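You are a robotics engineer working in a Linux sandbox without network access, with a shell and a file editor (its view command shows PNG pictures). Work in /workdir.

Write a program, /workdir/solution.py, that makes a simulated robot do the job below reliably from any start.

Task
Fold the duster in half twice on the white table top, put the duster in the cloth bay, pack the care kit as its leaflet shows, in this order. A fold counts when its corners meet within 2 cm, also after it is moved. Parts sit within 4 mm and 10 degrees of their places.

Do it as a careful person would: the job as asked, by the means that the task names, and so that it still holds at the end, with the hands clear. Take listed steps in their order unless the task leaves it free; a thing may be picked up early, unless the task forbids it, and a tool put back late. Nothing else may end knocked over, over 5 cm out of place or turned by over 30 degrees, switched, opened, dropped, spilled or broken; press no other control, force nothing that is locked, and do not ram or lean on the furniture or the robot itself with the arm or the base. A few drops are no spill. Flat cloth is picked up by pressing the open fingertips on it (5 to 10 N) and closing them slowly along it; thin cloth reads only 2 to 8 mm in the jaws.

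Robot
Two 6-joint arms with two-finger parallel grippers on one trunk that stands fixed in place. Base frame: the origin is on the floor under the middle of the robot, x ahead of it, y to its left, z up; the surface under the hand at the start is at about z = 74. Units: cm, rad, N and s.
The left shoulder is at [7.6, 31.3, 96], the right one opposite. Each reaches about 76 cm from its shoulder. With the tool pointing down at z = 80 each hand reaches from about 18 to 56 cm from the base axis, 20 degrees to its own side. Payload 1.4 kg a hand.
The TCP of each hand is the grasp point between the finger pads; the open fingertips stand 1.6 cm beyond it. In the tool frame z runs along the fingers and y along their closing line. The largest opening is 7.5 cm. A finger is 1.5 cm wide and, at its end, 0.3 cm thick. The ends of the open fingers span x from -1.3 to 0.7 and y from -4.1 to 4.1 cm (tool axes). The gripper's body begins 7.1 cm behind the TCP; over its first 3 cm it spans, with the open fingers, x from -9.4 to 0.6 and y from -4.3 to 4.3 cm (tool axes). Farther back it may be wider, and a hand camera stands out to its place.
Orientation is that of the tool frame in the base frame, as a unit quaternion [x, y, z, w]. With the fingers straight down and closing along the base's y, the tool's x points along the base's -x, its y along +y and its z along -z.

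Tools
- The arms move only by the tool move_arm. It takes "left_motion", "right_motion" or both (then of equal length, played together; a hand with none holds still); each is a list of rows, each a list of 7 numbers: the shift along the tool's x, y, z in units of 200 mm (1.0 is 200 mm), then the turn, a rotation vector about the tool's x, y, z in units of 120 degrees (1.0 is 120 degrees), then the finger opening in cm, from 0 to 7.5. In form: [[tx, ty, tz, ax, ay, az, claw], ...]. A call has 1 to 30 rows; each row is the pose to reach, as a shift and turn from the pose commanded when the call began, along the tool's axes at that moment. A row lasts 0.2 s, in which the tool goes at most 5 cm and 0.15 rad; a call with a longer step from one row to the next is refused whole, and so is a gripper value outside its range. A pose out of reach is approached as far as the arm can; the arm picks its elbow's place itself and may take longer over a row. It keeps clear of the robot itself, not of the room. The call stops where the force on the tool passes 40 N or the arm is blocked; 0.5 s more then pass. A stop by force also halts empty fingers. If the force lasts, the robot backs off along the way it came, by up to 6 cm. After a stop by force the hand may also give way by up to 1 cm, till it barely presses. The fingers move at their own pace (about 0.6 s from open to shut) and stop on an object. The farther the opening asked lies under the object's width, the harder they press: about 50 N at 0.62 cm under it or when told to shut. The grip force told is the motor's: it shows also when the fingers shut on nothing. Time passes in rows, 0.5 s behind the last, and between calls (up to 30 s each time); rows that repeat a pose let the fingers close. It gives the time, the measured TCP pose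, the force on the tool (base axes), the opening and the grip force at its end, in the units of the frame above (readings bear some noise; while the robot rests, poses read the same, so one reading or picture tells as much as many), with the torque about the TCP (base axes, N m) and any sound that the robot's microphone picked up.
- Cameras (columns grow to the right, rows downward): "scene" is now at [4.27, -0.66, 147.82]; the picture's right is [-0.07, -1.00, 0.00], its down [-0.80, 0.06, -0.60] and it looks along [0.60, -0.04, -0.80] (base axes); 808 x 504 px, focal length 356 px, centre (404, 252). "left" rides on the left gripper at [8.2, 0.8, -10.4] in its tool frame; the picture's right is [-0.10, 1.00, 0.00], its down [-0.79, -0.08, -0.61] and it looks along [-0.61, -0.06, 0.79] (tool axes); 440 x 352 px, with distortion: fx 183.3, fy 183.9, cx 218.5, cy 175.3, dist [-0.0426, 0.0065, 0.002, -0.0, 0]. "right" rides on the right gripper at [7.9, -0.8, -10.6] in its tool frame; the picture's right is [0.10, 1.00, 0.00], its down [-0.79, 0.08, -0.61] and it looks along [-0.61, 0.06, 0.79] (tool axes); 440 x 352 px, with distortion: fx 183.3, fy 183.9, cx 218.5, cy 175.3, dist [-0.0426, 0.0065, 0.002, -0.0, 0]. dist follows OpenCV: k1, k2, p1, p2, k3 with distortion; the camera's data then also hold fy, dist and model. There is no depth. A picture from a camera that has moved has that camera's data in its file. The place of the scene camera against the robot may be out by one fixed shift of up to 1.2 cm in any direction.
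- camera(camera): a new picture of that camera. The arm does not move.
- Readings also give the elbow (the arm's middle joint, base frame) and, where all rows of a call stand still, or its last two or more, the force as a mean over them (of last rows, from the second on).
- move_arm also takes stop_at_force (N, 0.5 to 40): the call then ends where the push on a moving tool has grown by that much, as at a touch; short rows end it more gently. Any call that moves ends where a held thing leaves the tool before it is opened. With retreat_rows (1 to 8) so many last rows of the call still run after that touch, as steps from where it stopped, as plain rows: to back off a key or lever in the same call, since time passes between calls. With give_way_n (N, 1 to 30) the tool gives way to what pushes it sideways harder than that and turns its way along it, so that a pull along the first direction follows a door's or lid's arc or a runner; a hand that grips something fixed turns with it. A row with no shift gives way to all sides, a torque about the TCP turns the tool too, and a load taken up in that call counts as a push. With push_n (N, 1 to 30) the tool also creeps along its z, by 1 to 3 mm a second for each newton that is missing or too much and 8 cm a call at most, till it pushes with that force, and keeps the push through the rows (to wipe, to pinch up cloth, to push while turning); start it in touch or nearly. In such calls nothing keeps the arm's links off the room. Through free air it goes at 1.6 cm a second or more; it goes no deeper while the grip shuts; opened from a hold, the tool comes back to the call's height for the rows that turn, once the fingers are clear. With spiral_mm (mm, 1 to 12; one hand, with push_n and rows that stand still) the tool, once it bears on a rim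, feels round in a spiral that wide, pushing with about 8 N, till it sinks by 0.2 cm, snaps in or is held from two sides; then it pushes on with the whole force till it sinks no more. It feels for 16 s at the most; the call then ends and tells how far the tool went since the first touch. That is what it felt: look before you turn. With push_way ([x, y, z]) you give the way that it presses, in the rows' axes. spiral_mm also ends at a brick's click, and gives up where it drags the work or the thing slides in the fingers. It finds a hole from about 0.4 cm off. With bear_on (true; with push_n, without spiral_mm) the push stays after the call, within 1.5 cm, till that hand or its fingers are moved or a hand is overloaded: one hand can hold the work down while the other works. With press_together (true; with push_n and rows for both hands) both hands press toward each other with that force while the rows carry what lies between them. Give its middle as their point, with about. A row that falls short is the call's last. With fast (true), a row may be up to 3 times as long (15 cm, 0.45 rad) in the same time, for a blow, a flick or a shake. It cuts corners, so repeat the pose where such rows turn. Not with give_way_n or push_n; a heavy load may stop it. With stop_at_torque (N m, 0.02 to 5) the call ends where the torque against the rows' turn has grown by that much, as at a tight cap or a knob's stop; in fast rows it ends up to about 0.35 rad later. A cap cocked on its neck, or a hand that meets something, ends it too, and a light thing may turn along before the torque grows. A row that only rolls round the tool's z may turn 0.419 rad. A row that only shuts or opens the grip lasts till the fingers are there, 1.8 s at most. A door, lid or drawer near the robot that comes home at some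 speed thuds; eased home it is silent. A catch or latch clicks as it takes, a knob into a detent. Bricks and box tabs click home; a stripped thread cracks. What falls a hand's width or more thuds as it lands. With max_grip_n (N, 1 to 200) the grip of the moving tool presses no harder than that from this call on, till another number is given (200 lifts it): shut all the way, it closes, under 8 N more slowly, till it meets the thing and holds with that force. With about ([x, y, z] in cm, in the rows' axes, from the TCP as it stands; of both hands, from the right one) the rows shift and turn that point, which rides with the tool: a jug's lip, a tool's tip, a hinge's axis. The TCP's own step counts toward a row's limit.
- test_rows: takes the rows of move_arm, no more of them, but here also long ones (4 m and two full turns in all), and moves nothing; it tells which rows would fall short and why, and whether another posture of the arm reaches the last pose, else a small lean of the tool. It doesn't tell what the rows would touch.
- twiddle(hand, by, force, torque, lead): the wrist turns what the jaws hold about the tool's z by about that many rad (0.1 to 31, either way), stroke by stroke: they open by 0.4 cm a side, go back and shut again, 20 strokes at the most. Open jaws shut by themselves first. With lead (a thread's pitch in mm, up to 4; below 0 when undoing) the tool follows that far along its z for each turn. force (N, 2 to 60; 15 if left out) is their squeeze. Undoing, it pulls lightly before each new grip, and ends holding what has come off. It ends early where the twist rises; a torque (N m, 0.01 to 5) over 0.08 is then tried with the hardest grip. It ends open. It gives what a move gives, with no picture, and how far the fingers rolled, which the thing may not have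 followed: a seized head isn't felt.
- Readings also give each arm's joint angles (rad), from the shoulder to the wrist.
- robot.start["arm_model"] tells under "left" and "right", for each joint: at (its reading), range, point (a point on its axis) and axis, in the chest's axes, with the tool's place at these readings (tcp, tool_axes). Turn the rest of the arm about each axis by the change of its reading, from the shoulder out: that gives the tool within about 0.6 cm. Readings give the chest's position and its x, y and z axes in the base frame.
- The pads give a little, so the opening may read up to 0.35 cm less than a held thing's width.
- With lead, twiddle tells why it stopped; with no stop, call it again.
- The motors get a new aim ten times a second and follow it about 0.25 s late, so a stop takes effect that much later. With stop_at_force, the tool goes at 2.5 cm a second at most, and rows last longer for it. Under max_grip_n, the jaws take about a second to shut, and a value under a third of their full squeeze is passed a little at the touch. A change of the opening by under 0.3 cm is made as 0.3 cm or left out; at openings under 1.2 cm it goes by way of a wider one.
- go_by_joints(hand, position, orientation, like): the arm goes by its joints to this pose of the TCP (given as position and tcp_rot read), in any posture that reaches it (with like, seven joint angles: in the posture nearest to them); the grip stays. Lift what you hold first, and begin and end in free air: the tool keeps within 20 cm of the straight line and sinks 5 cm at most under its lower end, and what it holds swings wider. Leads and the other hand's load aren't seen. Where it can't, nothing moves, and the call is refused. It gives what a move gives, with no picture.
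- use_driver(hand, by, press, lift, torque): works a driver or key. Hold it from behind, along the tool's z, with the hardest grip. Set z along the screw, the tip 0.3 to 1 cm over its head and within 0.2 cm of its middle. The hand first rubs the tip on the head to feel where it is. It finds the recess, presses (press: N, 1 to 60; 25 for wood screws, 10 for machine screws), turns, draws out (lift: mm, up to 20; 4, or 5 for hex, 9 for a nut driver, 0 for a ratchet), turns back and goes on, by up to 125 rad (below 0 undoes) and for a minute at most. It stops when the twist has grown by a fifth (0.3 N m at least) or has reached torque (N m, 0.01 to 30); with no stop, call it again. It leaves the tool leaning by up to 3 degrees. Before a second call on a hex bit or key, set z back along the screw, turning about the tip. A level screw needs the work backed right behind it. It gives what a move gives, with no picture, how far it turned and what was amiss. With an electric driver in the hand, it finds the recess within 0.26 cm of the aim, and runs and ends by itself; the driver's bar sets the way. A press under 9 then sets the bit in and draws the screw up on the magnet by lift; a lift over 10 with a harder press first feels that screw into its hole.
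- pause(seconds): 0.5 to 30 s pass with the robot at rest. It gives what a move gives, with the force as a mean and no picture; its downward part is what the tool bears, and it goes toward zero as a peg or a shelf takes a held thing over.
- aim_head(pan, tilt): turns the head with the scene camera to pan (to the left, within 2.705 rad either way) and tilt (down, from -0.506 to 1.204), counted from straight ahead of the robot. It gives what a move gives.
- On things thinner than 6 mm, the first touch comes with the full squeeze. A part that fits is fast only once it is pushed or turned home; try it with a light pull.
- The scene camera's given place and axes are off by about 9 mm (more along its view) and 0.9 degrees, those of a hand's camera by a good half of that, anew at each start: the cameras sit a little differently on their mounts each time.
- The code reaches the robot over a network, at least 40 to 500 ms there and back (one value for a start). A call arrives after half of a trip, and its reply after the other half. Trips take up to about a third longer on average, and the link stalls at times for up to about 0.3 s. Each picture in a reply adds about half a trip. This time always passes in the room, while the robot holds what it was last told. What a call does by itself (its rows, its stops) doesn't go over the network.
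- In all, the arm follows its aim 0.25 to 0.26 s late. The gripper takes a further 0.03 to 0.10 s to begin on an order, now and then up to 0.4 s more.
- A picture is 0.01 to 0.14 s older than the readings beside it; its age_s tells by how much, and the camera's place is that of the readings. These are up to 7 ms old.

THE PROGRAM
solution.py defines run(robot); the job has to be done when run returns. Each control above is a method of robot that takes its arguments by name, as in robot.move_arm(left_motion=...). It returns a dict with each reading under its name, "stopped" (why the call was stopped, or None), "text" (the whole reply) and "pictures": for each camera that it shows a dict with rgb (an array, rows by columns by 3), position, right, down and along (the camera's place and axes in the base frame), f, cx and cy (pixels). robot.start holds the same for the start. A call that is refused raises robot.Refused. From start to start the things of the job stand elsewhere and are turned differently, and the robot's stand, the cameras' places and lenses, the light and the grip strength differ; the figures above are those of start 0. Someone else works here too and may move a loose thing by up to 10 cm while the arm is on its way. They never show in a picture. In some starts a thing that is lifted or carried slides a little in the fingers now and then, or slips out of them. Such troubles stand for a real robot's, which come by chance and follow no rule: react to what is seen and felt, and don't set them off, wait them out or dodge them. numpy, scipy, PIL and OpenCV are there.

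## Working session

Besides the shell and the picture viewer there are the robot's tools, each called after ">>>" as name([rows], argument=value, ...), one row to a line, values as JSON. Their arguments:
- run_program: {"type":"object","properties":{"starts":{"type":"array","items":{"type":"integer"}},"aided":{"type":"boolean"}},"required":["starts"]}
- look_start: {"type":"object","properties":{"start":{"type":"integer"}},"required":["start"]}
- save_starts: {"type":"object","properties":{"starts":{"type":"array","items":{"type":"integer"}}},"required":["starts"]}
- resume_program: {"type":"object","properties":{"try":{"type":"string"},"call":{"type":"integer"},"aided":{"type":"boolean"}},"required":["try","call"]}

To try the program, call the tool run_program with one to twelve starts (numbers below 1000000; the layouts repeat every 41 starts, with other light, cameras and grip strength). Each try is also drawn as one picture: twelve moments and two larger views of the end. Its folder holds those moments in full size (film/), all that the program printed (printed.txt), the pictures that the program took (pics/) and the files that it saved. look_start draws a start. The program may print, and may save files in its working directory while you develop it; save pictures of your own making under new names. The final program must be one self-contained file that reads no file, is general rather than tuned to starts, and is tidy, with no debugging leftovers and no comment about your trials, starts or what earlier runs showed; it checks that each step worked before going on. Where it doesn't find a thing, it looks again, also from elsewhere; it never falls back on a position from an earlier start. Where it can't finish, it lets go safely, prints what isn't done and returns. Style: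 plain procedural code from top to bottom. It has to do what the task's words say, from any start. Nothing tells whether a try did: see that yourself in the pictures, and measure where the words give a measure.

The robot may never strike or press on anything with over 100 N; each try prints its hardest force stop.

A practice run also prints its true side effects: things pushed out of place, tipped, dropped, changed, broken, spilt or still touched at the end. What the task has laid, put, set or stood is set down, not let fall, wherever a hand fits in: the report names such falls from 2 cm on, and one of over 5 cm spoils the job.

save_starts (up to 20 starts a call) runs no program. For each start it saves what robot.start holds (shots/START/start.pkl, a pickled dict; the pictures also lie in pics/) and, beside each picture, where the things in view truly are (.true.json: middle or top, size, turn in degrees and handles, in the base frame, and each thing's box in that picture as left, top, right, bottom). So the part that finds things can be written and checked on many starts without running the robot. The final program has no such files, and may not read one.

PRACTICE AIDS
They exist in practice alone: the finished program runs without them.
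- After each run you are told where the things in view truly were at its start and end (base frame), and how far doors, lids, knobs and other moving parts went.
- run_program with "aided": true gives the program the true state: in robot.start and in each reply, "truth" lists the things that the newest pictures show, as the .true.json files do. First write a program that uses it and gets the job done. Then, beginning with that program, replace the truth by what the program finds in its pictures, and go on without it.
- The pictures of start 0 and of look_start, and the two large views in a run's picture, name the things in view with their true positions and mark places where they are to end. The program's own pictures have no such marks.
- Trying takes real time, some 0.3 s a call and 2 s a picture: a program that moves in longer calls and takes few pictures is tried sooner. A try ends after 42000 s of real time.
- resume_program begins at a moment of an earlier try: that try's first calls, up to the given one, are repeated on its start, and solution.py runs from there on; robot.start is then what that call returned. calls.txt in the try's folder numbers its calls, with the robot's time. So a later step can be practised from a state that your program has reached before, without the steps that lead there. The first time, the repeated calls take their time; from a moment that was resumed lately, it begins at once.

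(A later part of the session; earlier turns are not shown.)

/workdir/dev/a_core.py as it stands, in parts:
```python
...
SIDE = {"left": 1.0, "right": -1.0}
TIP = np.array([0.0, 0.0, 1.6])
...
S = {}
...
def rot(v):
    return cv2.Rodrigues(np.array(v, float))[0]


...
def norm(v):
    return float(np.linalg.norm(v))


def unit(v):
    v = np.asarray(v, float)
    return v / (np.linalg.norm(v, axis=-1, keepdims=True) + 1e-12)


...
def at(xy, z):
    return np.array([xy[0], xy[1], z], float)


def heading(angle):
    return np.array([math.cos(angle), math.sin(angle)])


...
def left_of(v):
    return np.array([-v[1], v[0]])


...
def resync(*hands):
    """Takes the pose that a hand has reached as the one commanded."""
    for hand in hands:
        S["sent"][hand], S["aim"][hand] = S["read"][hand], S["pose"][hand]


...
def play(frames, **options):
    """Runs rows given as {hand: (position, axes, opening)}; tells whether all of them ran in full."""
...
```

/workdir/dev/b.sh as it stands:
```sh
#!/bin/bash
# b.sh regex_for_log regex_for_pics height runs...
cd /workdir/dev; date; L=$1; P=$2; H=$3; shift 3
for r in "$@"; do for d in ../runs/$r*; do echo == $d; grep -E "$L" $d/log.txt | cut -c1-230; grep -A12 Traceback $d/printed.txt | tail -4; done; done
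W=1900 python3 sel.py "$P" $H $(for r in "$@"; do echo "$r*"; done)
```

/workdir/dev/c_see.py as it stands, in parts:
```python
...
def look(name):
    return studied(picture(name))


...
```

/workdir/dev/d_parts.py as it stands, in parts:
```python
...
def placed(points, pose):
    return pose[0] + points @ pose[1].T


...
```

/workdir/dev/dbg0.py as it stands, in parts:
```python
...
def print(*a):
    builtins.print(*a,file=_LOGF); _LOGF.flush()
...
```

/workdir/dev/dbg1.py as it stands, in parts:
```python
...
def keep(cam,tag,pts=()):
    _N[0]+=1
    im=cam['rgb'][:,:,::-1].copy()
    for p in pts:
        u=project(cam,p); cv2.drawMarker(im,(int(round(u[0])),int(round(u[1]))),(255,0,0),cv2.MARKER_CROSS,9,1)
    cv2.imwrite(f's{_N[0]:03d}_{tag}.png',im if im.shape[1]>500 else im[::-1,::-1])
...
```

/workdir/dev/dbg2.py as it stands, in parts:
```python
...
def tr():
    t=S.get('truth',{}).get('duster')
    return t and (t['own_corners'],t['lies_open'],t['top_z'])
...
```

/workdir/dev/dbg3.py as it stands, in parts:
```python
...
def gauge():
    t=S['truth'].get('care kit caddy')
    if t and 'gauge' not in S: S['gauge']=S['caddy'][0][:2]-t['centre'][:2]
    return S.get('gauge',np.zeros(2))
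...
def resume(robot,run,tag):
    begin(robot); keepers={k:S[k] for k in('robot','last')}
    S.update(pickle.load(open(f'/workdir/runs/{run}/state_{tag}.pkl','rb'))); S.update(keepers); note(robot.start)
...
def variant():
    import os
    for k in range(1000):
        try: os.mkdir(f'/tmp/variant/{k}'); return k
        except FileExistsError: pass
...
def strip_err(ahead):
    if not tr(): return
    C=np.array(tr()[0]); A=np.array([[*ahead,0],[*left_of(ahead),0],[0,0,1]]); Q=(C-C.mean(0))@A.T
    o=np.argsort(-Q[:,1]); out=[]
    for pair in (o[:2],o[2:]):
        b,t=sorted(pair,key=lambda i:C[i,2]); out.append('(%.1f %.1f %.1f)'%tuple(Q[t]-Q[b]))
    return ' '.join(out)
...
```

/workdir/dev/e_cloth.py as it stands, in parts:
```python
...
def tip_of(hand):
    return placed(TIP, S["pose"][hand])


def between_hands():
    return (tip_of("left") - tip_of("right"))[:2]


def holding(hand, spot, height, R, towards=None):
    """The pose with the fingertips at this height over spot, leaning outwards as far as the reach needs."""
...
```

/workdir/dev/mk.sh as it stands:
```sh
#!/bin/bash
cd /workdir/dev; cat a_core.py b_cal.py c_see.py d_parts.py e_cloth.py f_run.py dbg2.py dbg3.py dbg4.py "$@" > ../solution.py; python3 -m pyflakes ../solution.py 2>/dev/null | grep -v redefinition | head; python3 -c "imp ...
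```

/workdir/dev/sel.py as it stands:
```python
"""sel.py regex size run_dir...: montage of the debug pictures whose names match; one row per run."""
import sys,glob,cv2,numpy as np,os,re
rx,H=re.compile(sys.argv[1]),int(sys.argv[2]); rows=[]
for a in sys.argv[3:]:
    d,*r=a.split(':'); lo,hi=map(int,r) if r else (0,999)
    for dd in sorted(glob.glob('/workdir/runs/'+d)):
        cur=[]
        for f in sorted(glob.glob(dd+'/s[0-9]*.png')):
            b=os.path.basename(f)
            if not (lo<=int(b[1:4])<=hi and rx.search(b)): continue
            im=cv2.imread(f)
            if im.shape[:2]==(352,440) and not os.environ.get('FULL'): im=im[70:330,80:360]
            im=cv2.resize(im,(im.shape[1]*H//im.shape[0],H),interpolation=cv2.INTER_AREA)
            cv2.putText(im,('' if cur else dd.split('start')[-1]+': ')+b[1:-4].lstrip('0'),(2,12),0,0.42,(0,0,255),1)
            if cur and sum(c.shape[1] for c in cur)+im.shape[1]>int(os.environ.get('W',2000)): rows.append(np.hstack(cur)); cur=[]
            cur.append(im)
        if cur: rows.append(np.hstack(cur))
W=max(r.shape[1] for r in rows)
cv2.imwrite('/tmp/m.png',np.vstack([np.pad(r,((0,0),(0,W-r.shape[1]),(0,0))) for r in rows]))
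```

View /tmp/m.png

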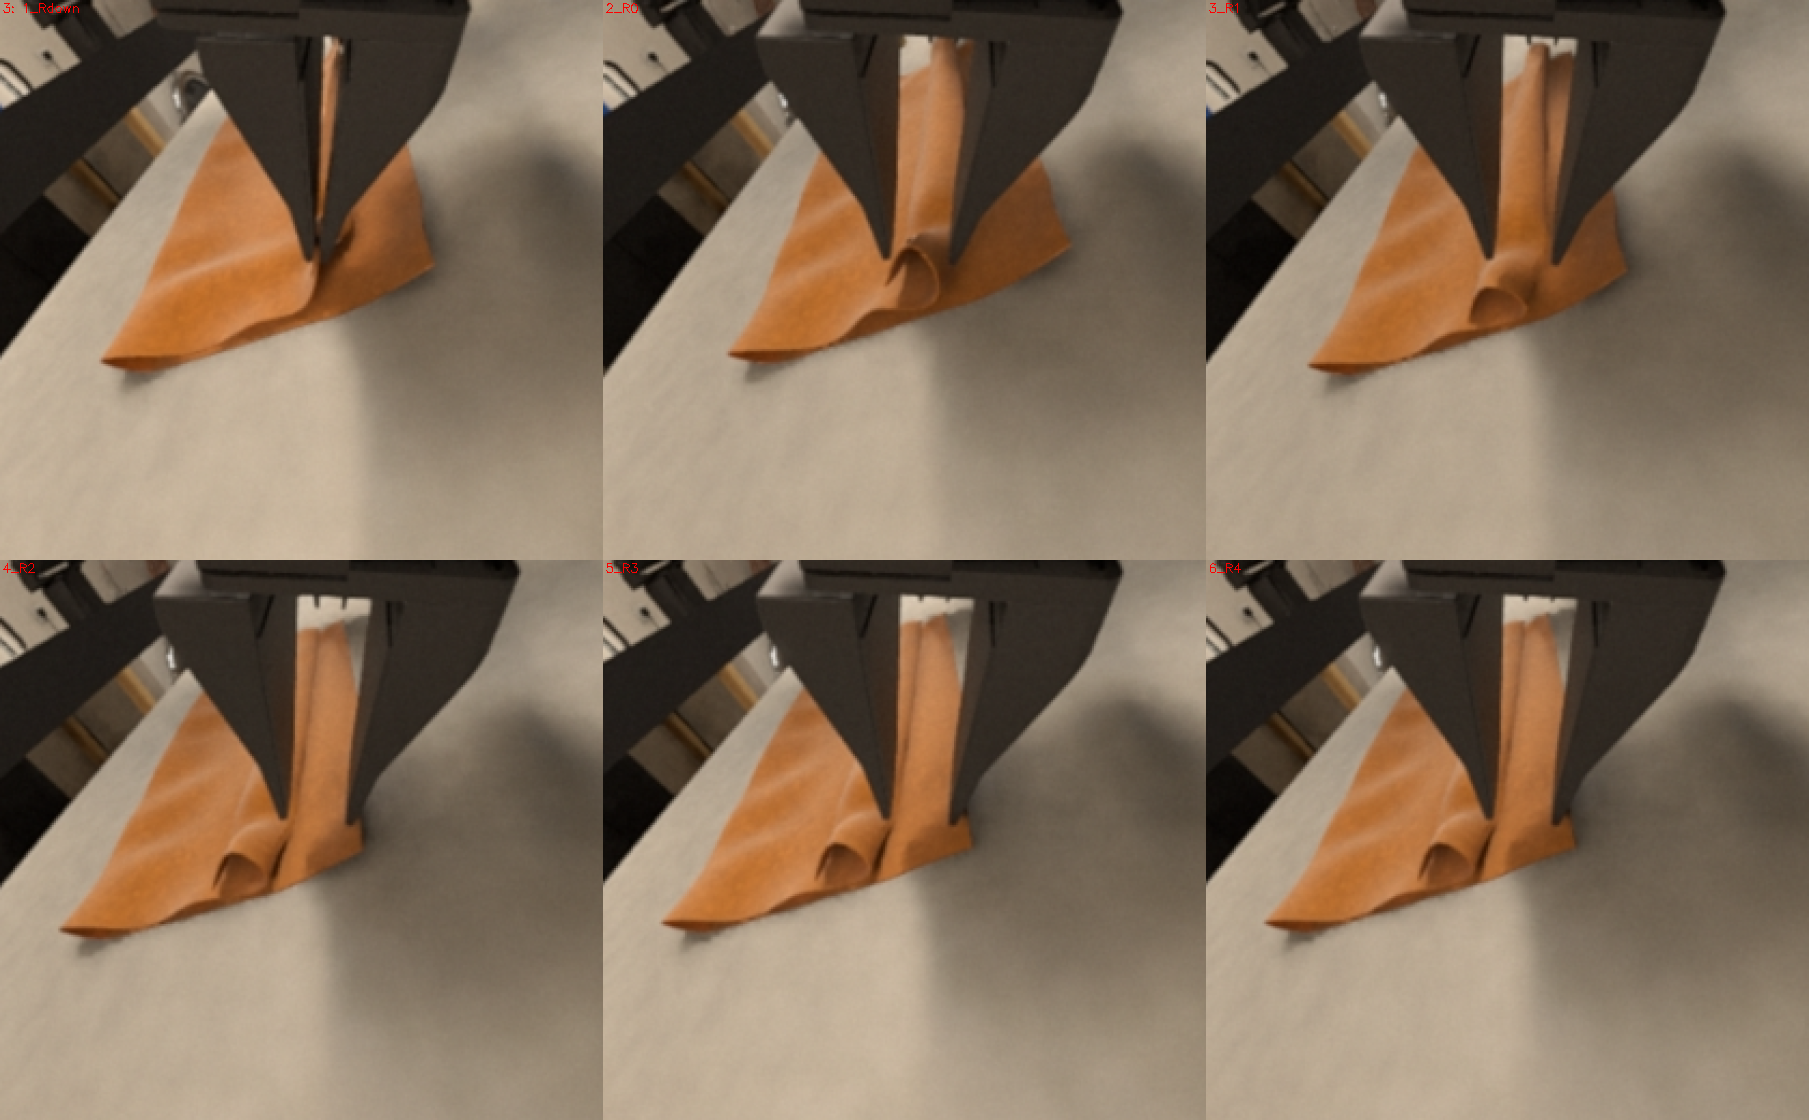

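```bash
cd /workdir/dev; cat > y2.py <<'E'

def rel(tag, O):
    for hand in ('right',): keep(look(hand), 'R' + tag)
    C = np.array(tr()[0]) + at(gauge(), 0)
    print('REL', tag, [[(c - O[h]).round(1).tolist() for c in C if norm(c - O[h]) < 9] for h in SIDE], strip_err(heading(0)), [(tip_of(h) - O[h]).round(1) for h in SIDE])

def run(robot):
    k = variant(); print('VAR', k)
    resume(robot, *(('165_start3', 'edge30') if robot.start['time'] < 460 else ('165_start30', 'edge30'))); resync(*SIDE); S['grip'].update(left=0.0, right=0.0)
    O = {h: tip_of(h) for h in SIDE}; way = -left_of(unit(between_hands())); start = dict(S['aim'])
    A = lambda w, lo, hi, up=0, t=0: [(w, a, up, t) for a in np.arange(lo, hi, 0.7)]
    groups = [[[(0.6, 0, 0, 0), (1, 0.3, 0, 0), (1, 0.8, 0, 0), (1, 1.4, 0, 0)], A(1, 2.1, 5) + [(1, 5.3, 1, 0), (1, 5.3, 3.5, 0)]],
              [[(0.7, 0.6, 0, 0), (1.4, 1.4, 0, 0), (1.4, 2.0, 0, 0)], A(1.4, 2.7, 5) + [(1.4, 5.3, 1, 0), (1.4, 5.3, 3.5, 0)]],
              [[(0, 0, 0, .13), (0, 0, -.1, .26), (0.7, 0.7, -.3, .39), (1.5, 1.5, -.4, .52), (2.3, 2.3, -.4, .6), (3, 3, -.4, .6), (3, 3.5, -.4, .6)], A(3, 4, 8, -.4, .6) + [(3, 8, 1, .6), (3, 8, 3.5, .6)]],
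              [[(0, 0.4, -.3, 0), (0.6, 0.8, -.4, 0), (1, 1.3, -.4, 0.1), (1, 2, -.4, 0.2)], A(1, 2.5, 5, -.4, .3) + [(1, 5.3, 1, .3), (1, 5.3, 3.5, .3)]]][k % 4]
    for i, g in enumerate(groups):
        frames = []
        for opening, ahead, up, t in g:
            frames.append({})
            for h, (p, R) in start.items():
                R2 = rot(at(left_of(way) * -t, 0)) @ R
                tip = placed(TIP, (p, R)) + R2[:, 1] * np.sign(R[:2, 1] @ -way) * opening / 2 + at(way * ahead, up)
                frames[-1][h] = (*holding(h, tip[:2], tip[2] - S["felt table"][h], R2), float(opening))
        play(frames); rel(str(i), O)
E
rm -rf /tmp/variant/*; ./mk.sh l2.py y2.py; cat d_parts.py | sed -n 330,640p
```

```text
        score = support(shape, views, p[None], R, shaded=True)[0] - 0.12 * norm(p - held[0]) - 0.6 * abs(swing)
        best = max(best, (float(score), (p, R)), key=lambda pair: pair[0])
    print("in hand", "%.2f" % best[0], held[0], best[1][0] - held[0], np.degrees(rotvec(best[1][1] @ held[1].T)))  # DEV
    return best[1]


def carry(plan, held, goal):
    """Carries the part till it is at the pose goal. Tells whether it is still in the hand."""
    hand, name = plan["hand"], plan["name"]
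    S["parts"].pop(name, None)
    load = placed(PARTS[name]["edges"][0][::4], held)
    for _ in range(2):
        if go_over(hand, chain(goal, inverse(held)), load) and holds(plan):
            return True
        if not holds(plan):
            break
    S["lost at"] = S["pose"][hand][0]
    return False


def stand(plan, held):
    """Carries the part to its goal on the table and sets it down."""
    hand, name, goal = plan["hand"], plan["name"], plan["goal"]
    if not carry(plan, held, raised(goal, 2.0)):
        return False
    held = in_hand(plan, look(hand), held)
    travel({hand: [chain(raised(goal, height), inverse(held)) for height in (1.0, 0.4, 0.0, -0.3)]}, step=1.0)
    st(hand, "stood")  # DEV
    S["parts"][name] = (at(chain(S["pose"][hand], held)[0], goal[0][2]), goal[1])
    let_go_of(plan)
    return True


def shift_part(hand, name, wanted, allowed):
    """Stands the part elsewhere, first moving a part that is in the way. Tells whether there was a way to try."""
    pitches = (-45, -30, -15, 0, 10, 20, 30, 40, 48, 53, 57, 58.5, 63)
    goals = standing_places(name, hand, wanted, allowed)
    plan = plan_move(hand, name, goals, pitches)
    loose = [other for other in S["parts"] if other != name and other not in S["packed"]]
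    unhindered = plan or plan_move(hand, name, goals, pitches, loose)
    if plan is None and unhindered:
        cloud, spot = placed(hand_points(OPEN), tool_on(unhindered["start"], unhindered["grasp"])), S["parts"][name][0]
        for other in sorted(loose, key=lambda other: distances(cloud, obstacles()[other]).min())[:3]:
            goals = standing_places(other, hand, S["table"] + [-15, 48], lambda spots: (
                np.linalg.norm(spots[:, None] - cloud[::8, :2], axis=2).min(1) > 8) & (spots[:, 1] > spot[1]))
            plan = plan or plan_move(hand, other, goals, pitches)
    if plan is None:
        return False
    if hand == "left" and S["aim"]["right"][0][1] > -25 or hand == "right" and S["aim"]["left"][0][1] < 45:
        park(other_hand(hand))
    print("shift", hand, plan["name"], "pitch %.0f cost %.2f" % (np.degrees(plan["pitch"]), plan["cost"]), plan["start"][0], plan["goal"][0])  # DEV
    held = take(plan)
    if held is None or not stand(plan, held):
        put_back(plan, held) if held is not None and holds(plan) else locate(plan["name"])
    return True


# ---------------------------------------------------------------- packing

POCKET_PITCHES = (0, 5, 10, 15, 20, -8, -15)
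LAST_BIT = 1.05


def pocket_pose(name):
    x, y = ROUND_POCKETS[name][:2] if name in ROUND_POCKETS else (FRONT_ROW_X, S["stick pockets"].get(name, 0.0))
    seat = np.array([x, y, FLOOR_Z + PARTS[name]["size"][2] / 2])
    return chain(S["caddy"], (seat, rot([0, 0, math.pi / 2])))


def pocket_goals(name):
    """The part's poses in its pocket; for want of room it may be let go to slide down the last bit by itself."""
    return [(0.5 * short, raised(pose, short)) for pose in variants(name, pocket_pose(name))
            for short in ((0.0, LAST_BIT) if name in STICKS else (0.0,))]


def pockets_in_reach(shift):
    """Whether, with the caddy shifted so, the right hand could set each part in next to the earlier ones."""
    actual = {key: S[key] for key in ("caddy", "parts")}
    S.update(caddy=(S["caddy"][0] + at(shift, 0), S["caddy"][1]), parts={})
    for name in PARTS:
        grasps = (grasp_of(name, pitch, crosswise) for pitch in np.radians(POCKET_PITCHES)
                  for crosswise in ((0, 1) if name == "cork" else (0,)))
        if not any(easiest("right", pocket_goals(name), grasp, width + 0.8, obstacles()) for grasp, width in grasps):
            print("pocket out of reach", name, shift)  # DEV
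            break
        S["parts"][name] = pocket_pose(name)
    all_in = len(S["parts"]) == len(PARTS)
    S.update(actual)
    return all_in


def locate_caddy():
    """Finds the caddy anew; the packed parts have gone along with it."""
    park("right")
    views = [look("scene")]
    score, pose = find_caddy(views)
    if score < SEEN or norm(pose[0] - S["caddy"][0]) > 0.5:
        spot = (S["caddy"] if score < SEEN else pose)[0]
        score, pose = find_caddy(views + overviews(spot, "right"))
        if score < SEEN:
            raise Failed("the caddy is not to be found")
        S["caddy"] = pose
        S["parts"].update({name: pocket_pose(name) for name in S["packed"]})
    print("caddy", score, pose[0], np.degrees(rotvec(pose[1])[2]), S["truth"].get("care kit caddy", {}).get("centre"))  # DEV


def push_caddy(wall, towards, yaw, pitch, distance):
    """Pushes on a point of the caddy's wall with both open fingertips; wall, towards and yaw are in its frame."""
    R, way = S["caddy"][1] @ tool(yaw, pitch), S["caddy"][1] @ at(heading(towards), 0)
    fingers = finger_points(OPEN, 1)[:16] @ R.T
    touch = placed(at(wall, 1.4), S["caddy"]) - way * (fingers @ way).max() - UP * fingers[:, 2].min()
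    S["grip"]["right"] = OPEN
    if go_over("right", (touch - 1.2 * way + UP * 4, R)):
        straight("right", touch - 1.2 * way, step=1.5)
        straight("right", touch + way * distance, step=0.6)
        behind = float((S["aim"]["right"][0] - S["pose"]["right"][0]) @ way)
        straight("right", touch + way * (distance + min(behind + 0.2, 2.2)), step=0.4, rest=1)
        st("right", "pushed")  # DEV
        straight("right", S["pose"]["right"][0] - 1.3 * way, step=1.0)
    locate_caddy()


def slide_caddy_sideways(y):
    for _ in range(3):
        by = y - S["caddy"][0][1]
        if abs(by) > 1.2:
            side = math.copysign(1, by)
            push_caddy((0, -side * CADDY_HALF[1]), side * math.pi / 2, -math.pi / 2, 0.0 if by > 0 else 0.6, abs(by))


def bring_pockets_in_reach():
    """Where the front pockets lie too close to the robot, pushes the empty caddy a little way off."""
    shifts = [(0, 0), (1.5, 0), (3, 0)] + [(3, -aside) for aside in (2.5, 5, 7.5, 10, 12.5)]
    ahead, aside = next((shift for shift in shifts if pockets_in_reach(np.array(shift) - [0.7, 0])), shifts[-1])
    print("shift caddy", ahead, aside)  # DEV
    slide_caddy_sideways(S["caddy"][0][1] + aside)
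    if ahead:
        push_caddy((BAY_X + BAY_HALF, 0), 0.0, 0.0, 0.6, ahead)


def read_labels(views):
    """Which stick belongs in which pocket, from the colours of the labels in front of the pockets."""
    spots = placed(np.array([[LABEL_X, y, FOAM_Z] for y in STICK_POCKETS_Y]), S["caddy"])
    votes = np.zeros((4, 4))
    for view in views:
        pixels = project(view, spots)
        votes += [sample(likeness(view, stick), pixels) * sample(view["free"], pixels, 0) for stick in STICKS]
    print("labels", votes)  # DEV
    return {STICKS[i]: STICK_POCKETS_Y[j] for i, j in zip(*linear_sum_assignment(-votes))}


def leaving_out(view, clouds):
    """The same picture without what these clouds of points cover."""
    covered = np.zeros_like(view["free"])
    for points in clouds:
        ahead = points[(points - view["pose"][0]) @ view["pose"][1][:, 2] > 1.0]
        if len(ahead):
            cv2.fillPoly(covered, [cv2.convexHull(np.int32(project(view, ahead) + 0.5))], 1)
    return dict(view, free=view["free"] * (1 - cv2.dilate(covered, np.ones((7, 7), np.uint8))))


def above_foam(name):
    return upper_part(PARTS[name], FOAM_Z - FLOOR_Z - PARTS[name]["size"][2] / 2 - 0.1)


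def packed_clouds():
    return [placed(above_foam(name)["edges"][0], S["parts"][name]) for name in S["packed"]]


def unhidden(view, point):
    """The same picture without the packed parts that stand nearer to the camera than this point."""
    eye = view["pose"][0][:2]
    return leaving_out(view, [cloud for cloud in packed_clouds() if norm(cloud.mean(0)[:2] - eye) < norm(point[:2] - eye) - 1])


def caddy_from(view):
    """The caddy's pose as this close picture shows it, or None if it is no longer there."""
    pose = fit_pose(CADDY, [view], S["caddy"], [0.5, 0.5, 0.2, 0.004, 0.004, 0.015], (7, 4, 2, 1.5))
    score = support(CADDY, [view], pose[0][None], pose[1], shaded=True)[0]
    print("caddy_from %.2f" % score)  # DEV
    return pose if score > 0.2 else None


def height_in_pocket(name, view):
    """How far above its seat the picture shows the part in its pocket, or None if it is not there."""
    view = unhidden(view, pocket_pose(name)[0])
    p, R = chain(caddy_from(leaving_out(view, packed_clouds())) or S["caddy"], chain(inverse(S["caddy"]), pocket_pose(name)))
    heights = np.arange(-0.3, 3.0, 0.15)
    scores = np.max([support(above_foam(name), [view], p + [x, y, 0] + heights[:, None] * UP, R, shaded=True)
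                     for x, y in grid((-0.1, -0.1), (0.1, 0.1), 0.1)], 0) - 0.05 * np.maximum(heights - 0.3, 0)
    print("in pocket", name, "%.2f at %.2f" % (scores.max(), heights[scores.argmax()]), "low %.2f" % scores[:6].max())  # DEV
    keep(view, name + "_in", shapes=[(above_foam(name), (p + heights[scores.argmax()] * UP, R))])  # DEV
    return heights[scores.argmax()] if scores.max() > 0.15 else None


# The way of a part's lowest corner into the pocket's corner: two shifts, the height over the foam, the share of tilt.
ENTRY = [(-0.25, -0.25, 0.7, 1), (-0.25, -0.25, 0.3, 1), (-0.25, -0.25, 0.0, 1), (-0.25, -0.25, -0.3, 1), (-0.25, -0.25, -0.5, 1),
         (0.0, -0.25, -0.55, 1), (0.3, -0.25, -0.55, 1), (0.6, -0.2, -0.55, 1), (0.45, 0.1, -0.6, 1),
         (0.35, 0.4, -0.6, 1), (0.3, 0.65, -0.65, 1), (0.3, 0.45, -0.8, 0.9), (0.3, 0.3, -1.0, 0.7),
         (0.2, 0.2, -1.2, 0.45), (0.1, 0.1, -1.4, 0.2), (0, 0, -1.6, 0), (0, 0, -1.6, 0)]


def entry_way(name, goal, lean):
    """The part's poses on the way into the pocket: tilted towards lean, its low corner is guided by the walls."""
    size = PARTS[name]["size"]
    corner = at(lean * size[:2] * (0.35 if PARTS[name]["round"] else 0.5), -size[2] / 2)
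    tilt = np.cross(UP, at(lean * np.maximum(0.28 / size[:2], 0.05), 0))
    return [chain(goal, (corner + at(lean * [a, b], FOAM_Z - FLOOR_Z + height) - rot(tilt * share) @ corner,
                         rot(tilt * share))) for a, b, height, share in ENTRY]


def leans_for(plan, held, goal):
    """The sides towards which the hand has room to tilt the part, the best first."""
    hand, things, ranked = plan["hand"], obstacles((plan["name"],)), []
    for lean in np.array([(1, 1), (-1, -1), (1, -1), (-1, 1)]):
        way = [chain(pose, inverse(held)) for pose in entry_way(plan["name"], goal, lean)[::3]]
        room = min(clearance(placed(hand_points(plan["width"]), pose), things) for pose in way)
        if room > 0.2 and min(margin(hand, *pose) for pose in way) > 0.02 and accepted({hand: way[1:4]}):
            ranked.append((-min(room, 1.0), len(ranked), lean))
    print("leans", ranked)  # DEV
    return [lean for _, _, lean in sorted(ranked)] or [np.zeros(2)]


def line_up(plan, held, seat, lean):
    """Brings the part to the start of its way in by the hand's camera. Gives the tool's way and the part's hold."""
    hand, name = plan["hand"], plan["name"]
    held = in_hand(plan, look(hand), held)
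    for _ in range(4):
        view = look(hand)
        caddy = caddy_from(leaving_out(view, packed_clouds() + [placed(PARTS[name]["edges"][0], chain(view["tool"], held))]))
        if caddy is None:
            return None, held
        way = [chain(pose, inverse(held)) for pose in entry_way(name, chain(caddy, seat), lean)]
        off = np.append(way[0][0] - view["tool"][0], rotvec(way[0][1] @ view["tool"][1].T))
        keep(view, name + "_servo", shapes=[(CADDY, caddy), (PARTS[name], chain(view["tool"], held))], k=2)  # DEV
        T = S["truth"]  # DEV
        if TN[name] in T and "care kit caddy" in T:  # DEV
            print("servo", name, off[:3], np.degrees(off[3:]), "caddy", caddy[0] - S["caddy"][0], "err", np.array(T[TN[name]]["centre"]) - T["care kit caddy"]["centre"] + [0, 0, 1.7] - chain(view["tool"], held)[0] + caddy[0], T["care kit caddy"]["centre"])  # DEV
        if norm(off[:3] * [1, 1, 0.5]) < 0.18 and norm(off[3:]) < 0.025:
            break
        straight(hand, *nudged(S["aim"][hand], off))
    return way, held


def insert(plan, held):
    """Carries the part over its pocket and sets it in. Tells whether it is in; if not, it may still be held."""
    hand, name, depth = plan["hand"], plan["name"], FOAM_Z - FLOOR_Z
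    goal = (pocket_pose(name)[0], plan["goal"][1])
    seat, rest = chain(inverse(S["caddy"]), goal), LAST_BIT - (plan["goal"][0] - goal[0])[2]
    if not carry(plan, held, raised(goal, depth + 1.6)):
        return False
    for lean in (leans_for(plan, held, goal) * 6)[:6]:
        way, held = line_up(plan, held, seat, lean)
        if way is None:
            break
        lag = 0.5 * (S["aim"][hand][0] - S["pose"][hand][0])
        play(rows_through([{hand: (p + lag, R, 0.0)} for p, R in way[1:]]))
        above = S["pose"][hand][0][2] - way[-1][0][2]
        st(hand, "entered %s %.2f" % (lean, above))  # DEV
        if holds(plan) and above < 0.7:
            if rest > 0.5:
                straight(hand, *raised(S["aim"][hand], -rest - 0.45), step=0.5, rest=1)
                st(hand, "home %.2f" % (S["pose"][hand][0][2] - way[-1][0][2] + rest))  # DEV
            let_go_of(plan, 0.9)
            return True
        if not holds(plan):
            S["lost at"] = S["pose"][hand][0]
            break
        straight(hand, *raised(way[-1], 3.2))
    return False


def put_back(plan, held):
    """Stands a part that could not be brought to its goal on free table."""
    hand, name = plan["hand"], plan["name"]
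    goals = standing_places(name, hand, S["pose"][hand][0][:2], lambda spots: spots[:, 1] > S["caddy"][0][1])
    choice = easiest(hand, goals, plan["grasp"], plan["width"] + 0.8, obstacles((name,)))
    if choice is None or not stand(dict(plan, goal=choice[1]), held):
        if holds(plan):
            raise Failed(f"there is no way to set the part '{name}' down")
        locate(name)


def handy(spots):
    """Which of these spots the right hand reaches with its fingers straight down."""
    return (np.linalg.norm(spots - BASE["right"][:2], axis=1) < 46) & (spots[:, 1] > S["caddy"][0][1])


def pack(name):
    """Gets the part into its pocket; the left hand first passes it over where the right one cannot reach it."""
    relay = np.array([max(30.0, S["table"][0] - 27), -8.0])
    for _ in range(10):
        park("left")
        if S["aim"]["right"][0][1] > S["caddy"][0][1] + 12:
            park("right")
        check_parts()
        if name not in S["parts"]:
            locate(name)
        plan = plan_move("right", name, pocket_goals(name), POCKET_PITCHES)
        if plan is None:
            hands = ("left", "right") if S["parts"][name][0][1] > 3 else ("right", "left")
            if not any(shift_part(hand, name, relay - [0, 8 * (hand == "right")], handy) for hand in hands):
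                locate(name)
            continue
        print("insert", name, "pitch %.0f cost %.2f" % (np.degrees(plan["pitch"]), plan["cost"]), plan["start"][0], np.degrees(angle_of(-chain(plan["goal"], plan["grasp"])[1][:, 0])).round(), plan["goal"][0][2] - pocket_pose(name)[0][2])  # DEV
        held = take(plan)
        if held is not None and insert(plan, held):
            height = height_in_pocket(name, look("right"))
            if height is None:
                heights = [height_in_pocket(name, view) for view in overviews(pocket_pose(name)[0], "right")]
                height = min((height for height in heights if height is not None), default=None)
```

>>> resume_program(try="165_start3", call=320, aided=true)

```text
start 3: the program ran to its end; ended at 446 s after 4 calls; force stops 0; side effects: ck cloth is still touched; picture: runs/180_start3/film.png
truly, at the start (base frame, cm): duster middle [41.4, -12.6, 76.3], its own corners [[35.3, -12.5, 74.1], [38.0, -22.5, 74.1], [36.0, -12.8, 78.3], [43.4, -1.0, 74.1]], 23% lying open; white table top top [51.0, -12.0, 74.0], turned -90.0 degrees; cloth bay top [44.5, -44.5, 74.4], turned -90.0 degrees; worktop oil bottle middle [43.5, 22.1, 79.6], turned 58.0 degrees; green beeswax tin middle [58.4, 14.6, 76.3], turned -46.0 degrees; touch up pot middle [21.3, 33.6, 76.9], turned 46.0 degrees; cork block middle [27.5, 25.6, 77.7], turned -114.0 degrees; brown filler stick middle [71.5, 26.5, 77.0], turned 82.0 degrees; white filler stick middle [46.7, 13.8, 77.0], turned -99.0 degrees; black filler stick middle [62.8, 26.2, 77.0], turned 148.0 degrees; yellow filler stick middle [29.0, 3.0, 77.0], turned -102.0 degrees; folded shorts middle [36.0, 68.8, 76.4], turned -89.0 degrees;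 folded shorts middle [35.4, 67.9, 74.8], turned -91.0 degrees; care kit caddy middle [38.1, -44.5, 75.7], turned -90.0 degrees
truly, at the end (base frame, cm): duster middle [38.9, 0.1, 74.7], its own corners [[44.5, 13.7, 78.9], [45.4, 14.2, 74.1], [44.2, -14.9, 74.1], [43.6, -14.8, 75.5]], 46% lying open; white table top top [51.0, -12.0, 74.0], turned -90.0 degrees; touch up pot middle [21.3, 33.6, 76.9], turned 46.0 degrees; cork block middle [40.8, 30.1, 77.7], turned -89.0 degrees; brown filler stick middle [71.5, 26.5, 77.0], turned 82.0 degrees; black filler stick middle [62.8, 26.2, 77.0], turned 148.0 degrees; yellow filler stick middle [30.7, 28.1, 77.0], turned -93.0 degrees; care kit caddy middle [38.1, -44.5, 75.7], turned -90.0 degrees; care kit leaflet middle [71.0, -40.4, 87.3], turned -97.0 degrees
```

>>> resume_program(try="165_start3", call=320, aided=true)

```text
start 3: the program ran to its end; ended at 445 s after 4 calls; force stops 0; side effects: none; picture: runs/181_start3/film.png
truly, at the start (base frame, cm): duster middle [41.4, -12.6, 76.3], its own corners [[35.3, -12.5, 74.1], [38.0, -22.5, 74.1], [36.0, -12.8, 78.3], [43.4, -1.0, 74.1]], 23% lying open; white table top top [51.0, -12.0, 74.0], turned -90.0 degrees; cloth bay top [44.5, -44.5, 74.4], turned -90.0 degrees; worktop oil bottle middle [43.5, 22.1, 79.6], turned 58.0 degrees; green beeswax tin middle [58.4, 14.6, 76.3], turned -46.0 degrees; touch up pot middle [21.3, 33.6, 76.9], turned 46.0 degrees; cork block middle [27.5, 25.6, 77.7], turned -114.0 degrees; brown filler stick middle [71.5, 26.5, 77.0], turned 82.0 degrees; white filler stick middle [46.7, 13.8, 77.0], turned -99.0 degrees; black filler stick middle [62.8, 26.2, 77.0], turned 148.0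 degrees; yellow filler stick middle [29.0, 3.0, 77.0], turned -102.0 degrees; folded shorts middle [36.0, 68.8, 76.4], turned -89.0 degrees; folded shorts middle [35.4, 67.9, 74.8], turned -91.0 degrees; care kit caddy middle [38.1, -44.5, 75.7], turned -90.0 degrees
truly, at the end (base frame, cm): duster middle [37.0, -1.4, 74.3], its own corners [[42.9, 13.7, 75.0], [41.9, 13.8, 74.1], [44.7, -15.4, 74.1], [44.1, -15.4, 75.5]], 51% lying open; white table top top [51.0, -12.0, 74.0], turned -90.0 degrees; touch up pot middle [21.3, 33.6, 76.9], turned 46.0 degrees; cork block middle [40.8, 30.1, 77.7], turned -89.0 degrees; brown filler stick middle [71.5, 26.5, 77.0], turned 82.0 degrees; black filler stick middle [62.8, 26.2, 77.0], turned 148.0 degrees; yellow filler stick middle [30.7, 28.1, 77.0], turned -93.0 degrees; care kit caddy middle [38.1, -44.5, 75.7], turned -90.0 degrees; care kit leaflet middle [71.0, -40.4, 87.3], turned -97.0 degrees
```

>>> resume_program(try="165_start3", call=320, aided=true)

```text
start 3: the program ran to its end; ended at 446 s after 4 calls; force stops 0; side effects: none; picture: runs/182_start3/film.png
truly, at the start (base frame, cm): duster middle [41.4, -12.6, 76.3], its own corners [[35.3, -12.5, 74.1], [38.0, -22.5, 74.1], [36.0, -12.8, 78.3], [43.4, -1.0, 74.1]], 23% lying open; white table top top [51.0, -12.0, 74.0], turned -90.0 degrees; cloth bay top [44.5, -44.5, 74.4], turned -90.0 degrees; worktop oil bottle middle [43.5, 22.1, 79.6], turned 58.0 degrees; green beeswax tin middle [58.4, 14.6, 76.3], turned -46.0 degrees; touch up pot middle [21.3, 33.6, 76.9], turned 46.0 degrees; cork block middle [27.5, 25.6, 77.7], turned -114.0 degrees; brown filler stick middle [71.5, 26.5, 77.0], turned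 82.0 degrees; white filler stick middle [46.7, 13.8, 77.0], turned -99.0 degrees; black filler stick middle [62.8, 26.2, 77.0], turned 148.0 degrees; yellow filler stick middle [29.0, 3.0, 77.0], turned -102.0 degrees; folded shorts middle [36.0, 68.8, 76.4], turned -89.0 degrees; folded shorts middle [35.4, 67.9, 74.8], turned -91.0 degrees; care kit caddy middle [38.1, -44.5, 75.7], turned -90.0 degrees
truly, at the end (base frame, cm): duster middle [37.0, -1.5, 74.4], its own corners [[39.3, 13.1, 75.4], [42.6, 13.5, 74.1], [44.6, -15.3, 74.9], [40.7, -15.1, 76.0]], 47% lying open; white table top top [51.0, -12.0, 74.0], turned -90.0 degrees; worktop oil bottle middle [32.9, 38.2, 79.6], turned 86.0 degrees; green beeswax tin middle [52.0, 36.2, 76.3], turned -22.0 degrees; touch up pot middle [21.3, 33.6, 76.9], turned 46.0 degrees; cork block middle [40.8, 30.1, 77.7], turned -89.0 degrees; brown filler stick middle [71.5, 26.5, 77.0], turned 82.0 degrees; yellow filler stick middle [30.7, 28.1, 77.0], turned -93.0 degrees; care kit caddy middle [38.1, -44.5, 75.7], turned -90.0 degrees; care kit leaflet middle [71.0, -40.4, 87.3], turned -97.0 degrees
```

>>> resume_program(try="165_start3", call=320, aided=true)

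```text
start 3: the program ran to its end; ended at 445 s after 4 calls; force stops 0; side effects: ck cloth is still touched; picture: runs/183_start3/film.png
truly, at the start (base frame, cm): duster middle [41.4, -12.6, 76.3], its own corners [[35.3, -12.5, 74.1], [38.0, -22.5, 74.1], [36.0, -12.8, 78.3], [43.4, -1.0, 74.1]], 23% lying open; white table top top [51.0, -12.0, 74.0], turned -90.0 degrees; cloth bay top [44.5, -44.5, 74.4], turned -90.0 degrees; worktop oil bottle middle [43.5, 22.1, 79.6], turned 58.0 degrees; green beeswax tin middle [58.4, 14.6, 76.3], turned -46.0 degrees; touch up pot middle [21.3, 33.6, 76.9], turned 46.0 degrees; cork block middle [27.5, 25.6, 77.7], turned -114.0 degrees; brown filler stick middle [71.5, 26.5, 77.0], turned 82.0 degrees; white filler stick middle [46.7, 13.8, 77.0], turned -99.0 degrees; black filler stick middle [62.8, 26.2, 77.0], turned 148.0 degrees; yellow filler stick middle [29.0, 3.0, 77.0], turned -102.0 degrees; folded shorts middle [36.0, 68.8, 76.4], turned -89.0 degrees; folded shorts middle [35.4, 67.9, 74.8], turned -91.0 degrees; care kit caddy middle [38.1, -44.5, 75.7], turned -90.0 degrees
truly, at the end (base frame, cm): duster middle [39.2, -0.3, 74.6], its own corners [[44.0, 14.0, 78.6], [44.6, 14.0, 74.1], [44.6, -15.0, 74.1], [46.3, -14.6, 75.7]], 48% lying open; white table top top [51.0, -12.0, 74.0], turned -90.0 degrees; touch up pot middle [21.3, 33.6, 76.9], turned 46.0 degrees; cork block middle [40.8, 30.1, 77.7], turned -89.0 degrees; brown filler stick middle [71.5, 26.5, 77.0], turned 82.0 degrees; black filler stick middle [62.8, 26.2, 77.0], turned 148.0 degrees; yellow filler stick middle [30.7, 28.1, 77.0], turned -93.0 degrees; care kit caddy middle [38.1, -44.5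, 75.7], turned -90.0 degrees; care kit leaflet middle [71.0, -40.4, 87.3], turned -97.0 degrees
```

```bash
cd /workdir/dev; ./b.sh 'VAR|REL|PLAY' 'R' 260 180 181 182 183
```

```text
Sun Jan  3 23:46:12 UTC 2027
== ../runs/180_start3
   0.0 VAR 0
 443.1 REL 0 [[[0.7, 0.9, 0.1], [2.5, 0.7, -1.5]], [[4.0, -1.4, -0.5], [0.4, -1.2, 0.2]]] (-1.8 0.2 1.6) (-3.6 0.2 0.7) [array([ 0.9, -0. ,  0.1]), array([ 1. , -0.2,  0.2])]
 445.5 REL 1 [[[5.0, 0.9, 3.3], [5.9, 1.4, -1.5]], [[3.7, -1.0, -1.3], [3.1, -0.9, 0.1]]] (-0.9 -0.5 4.8) (-0.6 0.1 1.4) [array([5. , 0.1, 3.2]), array([ 4.8, -0.1,  3.3])]
== ../runs/181_start3
   0.0 VAR 1
 442.8 REL 0 [[[0.1, 0.3, -0.2], [2.4, 1.0, -1.5]], [[4.1, -1.4, -0.5], [0.5, -0.8, 0.2]]] (-2.3 -0.7 1.3) (-3.6 0.6 0.7) [array([1.4, 0.1, 0. ]), array([ 1.3, -0.2,  0.1])]
 445.0 REL 1 [[[3.4, 0.9, -0.6], [2.4, 1.0, -1.5]], [[4.2, -1.5, -1.3], [3.6, -1.5, 0.1]]] (1.0 -0.1 0.9) (-0.6 0.0 1.4) [array([4.9, 0.2, 3.3]), array([ 4.9, -0.1,  3.3])]
== ../runs/182_start3
   0.0 VAR 2
 443.6 REL 0 [[[0.8, 0.3, -1.4], [2.8, 0.8, -1.5]], [[4.1, -1.4, -0.5], [0.9, -1.3, -0.5]]] (-2.0 -0.5 0.1) (3.2 -0.1 0.0) [array([ 1.9,  0.3, -0.8]), array([ 1.9, -0.4, -0.6])]
 446.2 REL 1 [[[-0.2, 0.3, -0.2], [3.1, 0.7, -1.5]], [[4.1, -1.4, -0.5], [0.2, -1.2, 0.6]]] (-3.3 -0.4 1.3) (-3.9 0.2 1.1) [array([6.4, 0.4, 2.5]), array([ 6.2, -0.1,  2.6])]
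== ../runs/183_start3
   0.0 VAR 3
 443.0 REL 0 [[[1.3, 1.3, -0.9], [3.7, 1.2, -1.5]], [[4.1, -1.2, -0.5], [1.2, -0.8, -0.7]]] (-2.4 0.1 0.6) (2.9 -0.4 0.2) [array([ 1.6,  0.3, -0.7]), array([ 1.6, -0.4, -0.5])]
 445.2 REL 1 [[[4.5, 1.2, 3.0], [5.1, 1.2, -1.5]], [[4.1, -1.1, -1.3], [5.8, -0.7, 0.3]]] (-0.6 0.0 4.5) (1.7 0.4 1.6) [array([4.6, 0.4, 2.8]), array([ 4.6, -0.1,  2.9])]
```

```bash
cd /workdir/dev && wc -l a_core.py b_cal.py c_see.py d_parts.py e_cloth.py f_run.py l2.py && cat f_run.py && cat l2.py && cat mk.sh
```

```text
   406 a_core.py
   155 b_cal.py
   304 c_see.py
   670 d_parts.py
   970 e_cloth.py
   109 f_run.py
    25 l2.py
  2639 total


# ---------------------------------------------------------------- the job

CLOTH_STEPS = 90


def start_again(outline):
    """Forgets the folds that have gone wrong, and notes a place where the duster has a free corner."""
    middle, angle, length, width = rectangle_of(outline)
    print("REJECTED", S["folds"], dists())  # DEV
    if S["folds"] == 1:
        S["trailing"] = middle + left_of(heading(angle)) * width / 2 - heading(angle) * length / 2
    else:
        S["trailing"] = open_corner(outline)["tip"]
    was_strip = S["folds"] == 1 and abs(angle) > 1.1 and length > 27 and width < 18
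    S.update(folds=0, chance=0.0)
    if was_strip:
        unfold(outline)


def work_on_duster(outline, losses):
    """Makes the next step with the duster as it lies. Tells whether it lies folded in the bay."""
    folds, (middle, angle, _, _) = S["folds"] * (losses < 4 and not S["askew"]), rectangle_of(outline)
    if folds == 3 and is_in_bay(outline) and is_square(outline) and layers_meet({"right": open_corner(outline)}, 2.0):
        return True
    if folds == 2 and is_square(outline):
        stow(outline)
    elif folds == 1 and is_strip(outline):
        (turn_strip if abs(angle) > 0.2 or middle[0] < 47 else second_fold)(outline)
    elif S["folds"]:
        start_again(outline)
    else:
        S["chance"] += 0.5
        spread_more(outline, S["chance"] + 4 * losses)
    return False


def fold_and_stow():
    """Works on the duster, looking at it before each step, till it lies folded in the bay."""
    S.update({"dice": np.random.default_rng(0), "folds": 0, "askew": False, "chance": 0.0, "last step": "", "trailing": S["zone"]})
    losses = 0
    for _ in range(CLOTH_STEPS):
        try:
            withdraw()
            outline = see_cloth("loop")
            note_duster(outline)
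            each_round(outline)  # DEV
            if work_on_duster(outline, losses):
                S["duster"] = None
                return
            losses = 0
        except LostHold:
            lost()  # DEV
            lay_aside()
            losses += 1
    raise Failed("the duster does not lie folded in the cloth bay")


def get_ready():
    """Finds everything and makes room for the work."""
    survey_things(calibrate())
    S["caddy's first y"] = S["caddy"][0][1]
    choose_zone()
    park(*SIDE)
    note_duster(see_cloth())
    bring_pockets_in_reach()
    park(*SIDE)


def put_caddy_back():
    slide_caddy_sideways(S["caddy's first y"])


def free_hands():
    """After a step that could not be finished: lowers what a hand still holds till it rests, lets go and withdraws."""
    note(S["robot"].pause(seconds=0.5))
    resync(*SIDE)
    for hand in SIDE:
        if S["grip"][hand] < 0.5 and gap(hand) > 0.07:
            straight(hand, at(S["aim"][hand][0], TABLE_Z + 3), step=0.5, stop_at_force=6)
            set_grip([hand], [min(gap(hand) + 2, OPEN)] * 4)
            straight(hand, *raised(S["aim"][hand], 8.0))
    park(*SIDE)


def attempt(what, step, *arguments):
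    """Makes a step of the job. If it fails, frees the hands and says so. Tells whether it is done."""
    try:
        step(*arguments)
        return True
    except (Failed, S["robot"].Refused) as reason:
        print(f"Not done: {what} ({reason}).")
        free_hands()
        return False


def run(robot):
    begin(robot)
    if not attempt("the whole job", get_ready):
        return
    attempt("making room for the duster", clear_zone)
    attempt("folding the duster and putting it in the cloth bay", fold_and_stow)
    for name in 2 * list(PARTS):
        if name not in S["packed"]:
            attempt(f"packing the part '{name}'", pack, name)
    attempt("putting the caddy back", put_caddy_back)
    park(*SIDE)
    print("In the cloth bay:", "the folded duster." if S["duster"] is None else "nothing.", "Packed:", ", ".join(S["packed"]))

def lost():
    import traceback, sys
    print('LOST', gap('left'), gap('right'), [f.name for f in traceback.extract_tb(sys.exc_info()[2])][1:])

def each_round(outline):
    pickle.dump((outline, tr(), gauge()), open('o%03d.pkl' % _N[0], 'wb'))
    _, angle, _, _ = rectangle_of(outline)
    if S['last']['time'] > S.setdefault('limit', S['last']['time'] + LIMIT) + 300 * (S['folds'] > 0 and not S['askew']): raise Failed('time')
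    if S['folds'] == 1 and abs(angle) <= 0.2: print('TURNED', strip_err(heading(angle + math.pi / 2))); mark('turned%d' % _N[0])
    if S['folds'] == 2: mark('packet%d' % _N[0]); print('PACKET')
    if S['folds'] == 3: mark('bay%d' % _N[0]); q = in_caddy_frame(outline) - [BAY_X, 0]; print('INBAY', is_in_bay(outline), q.min(0), q.max(0))

def checked(hand, view, corners, seen, tip):
    S['far'] = corners
    if S['folds'] == 1: S.pop('layers', None)
    sample_view(view, 'chk%d%s' % (S['folds'], hand), heading(S.get('open corner', 0) - math.pi / 4))
    print('MEASURE', S['folds'], hand, seen and '%.1f %.1f' % (norm(tip - seen['tip']), norm(tip - corners[hand]['tip'])))

def oracle(meet):
    if S['folds'] == 1: print('FOLDED', strip_err(heading(0)), meet)
    print('VERDICT', S['folds'], meet, dists())
    return meet

LIMIT = 850
#!/bin/bash
cd /workdir/dev; cat a_core.py b_cal.py c_see.py d_parts.py e_cloth.py f_run.py dbg2.py dbg3.py dbg4.py "$@" > ../solution.py; python3 -m pyflakes ../solution.py 2>/dev/null | grep -v redefinition | head; python3 -c "import ast;ast.parse(open('../solution.py').read())"
```

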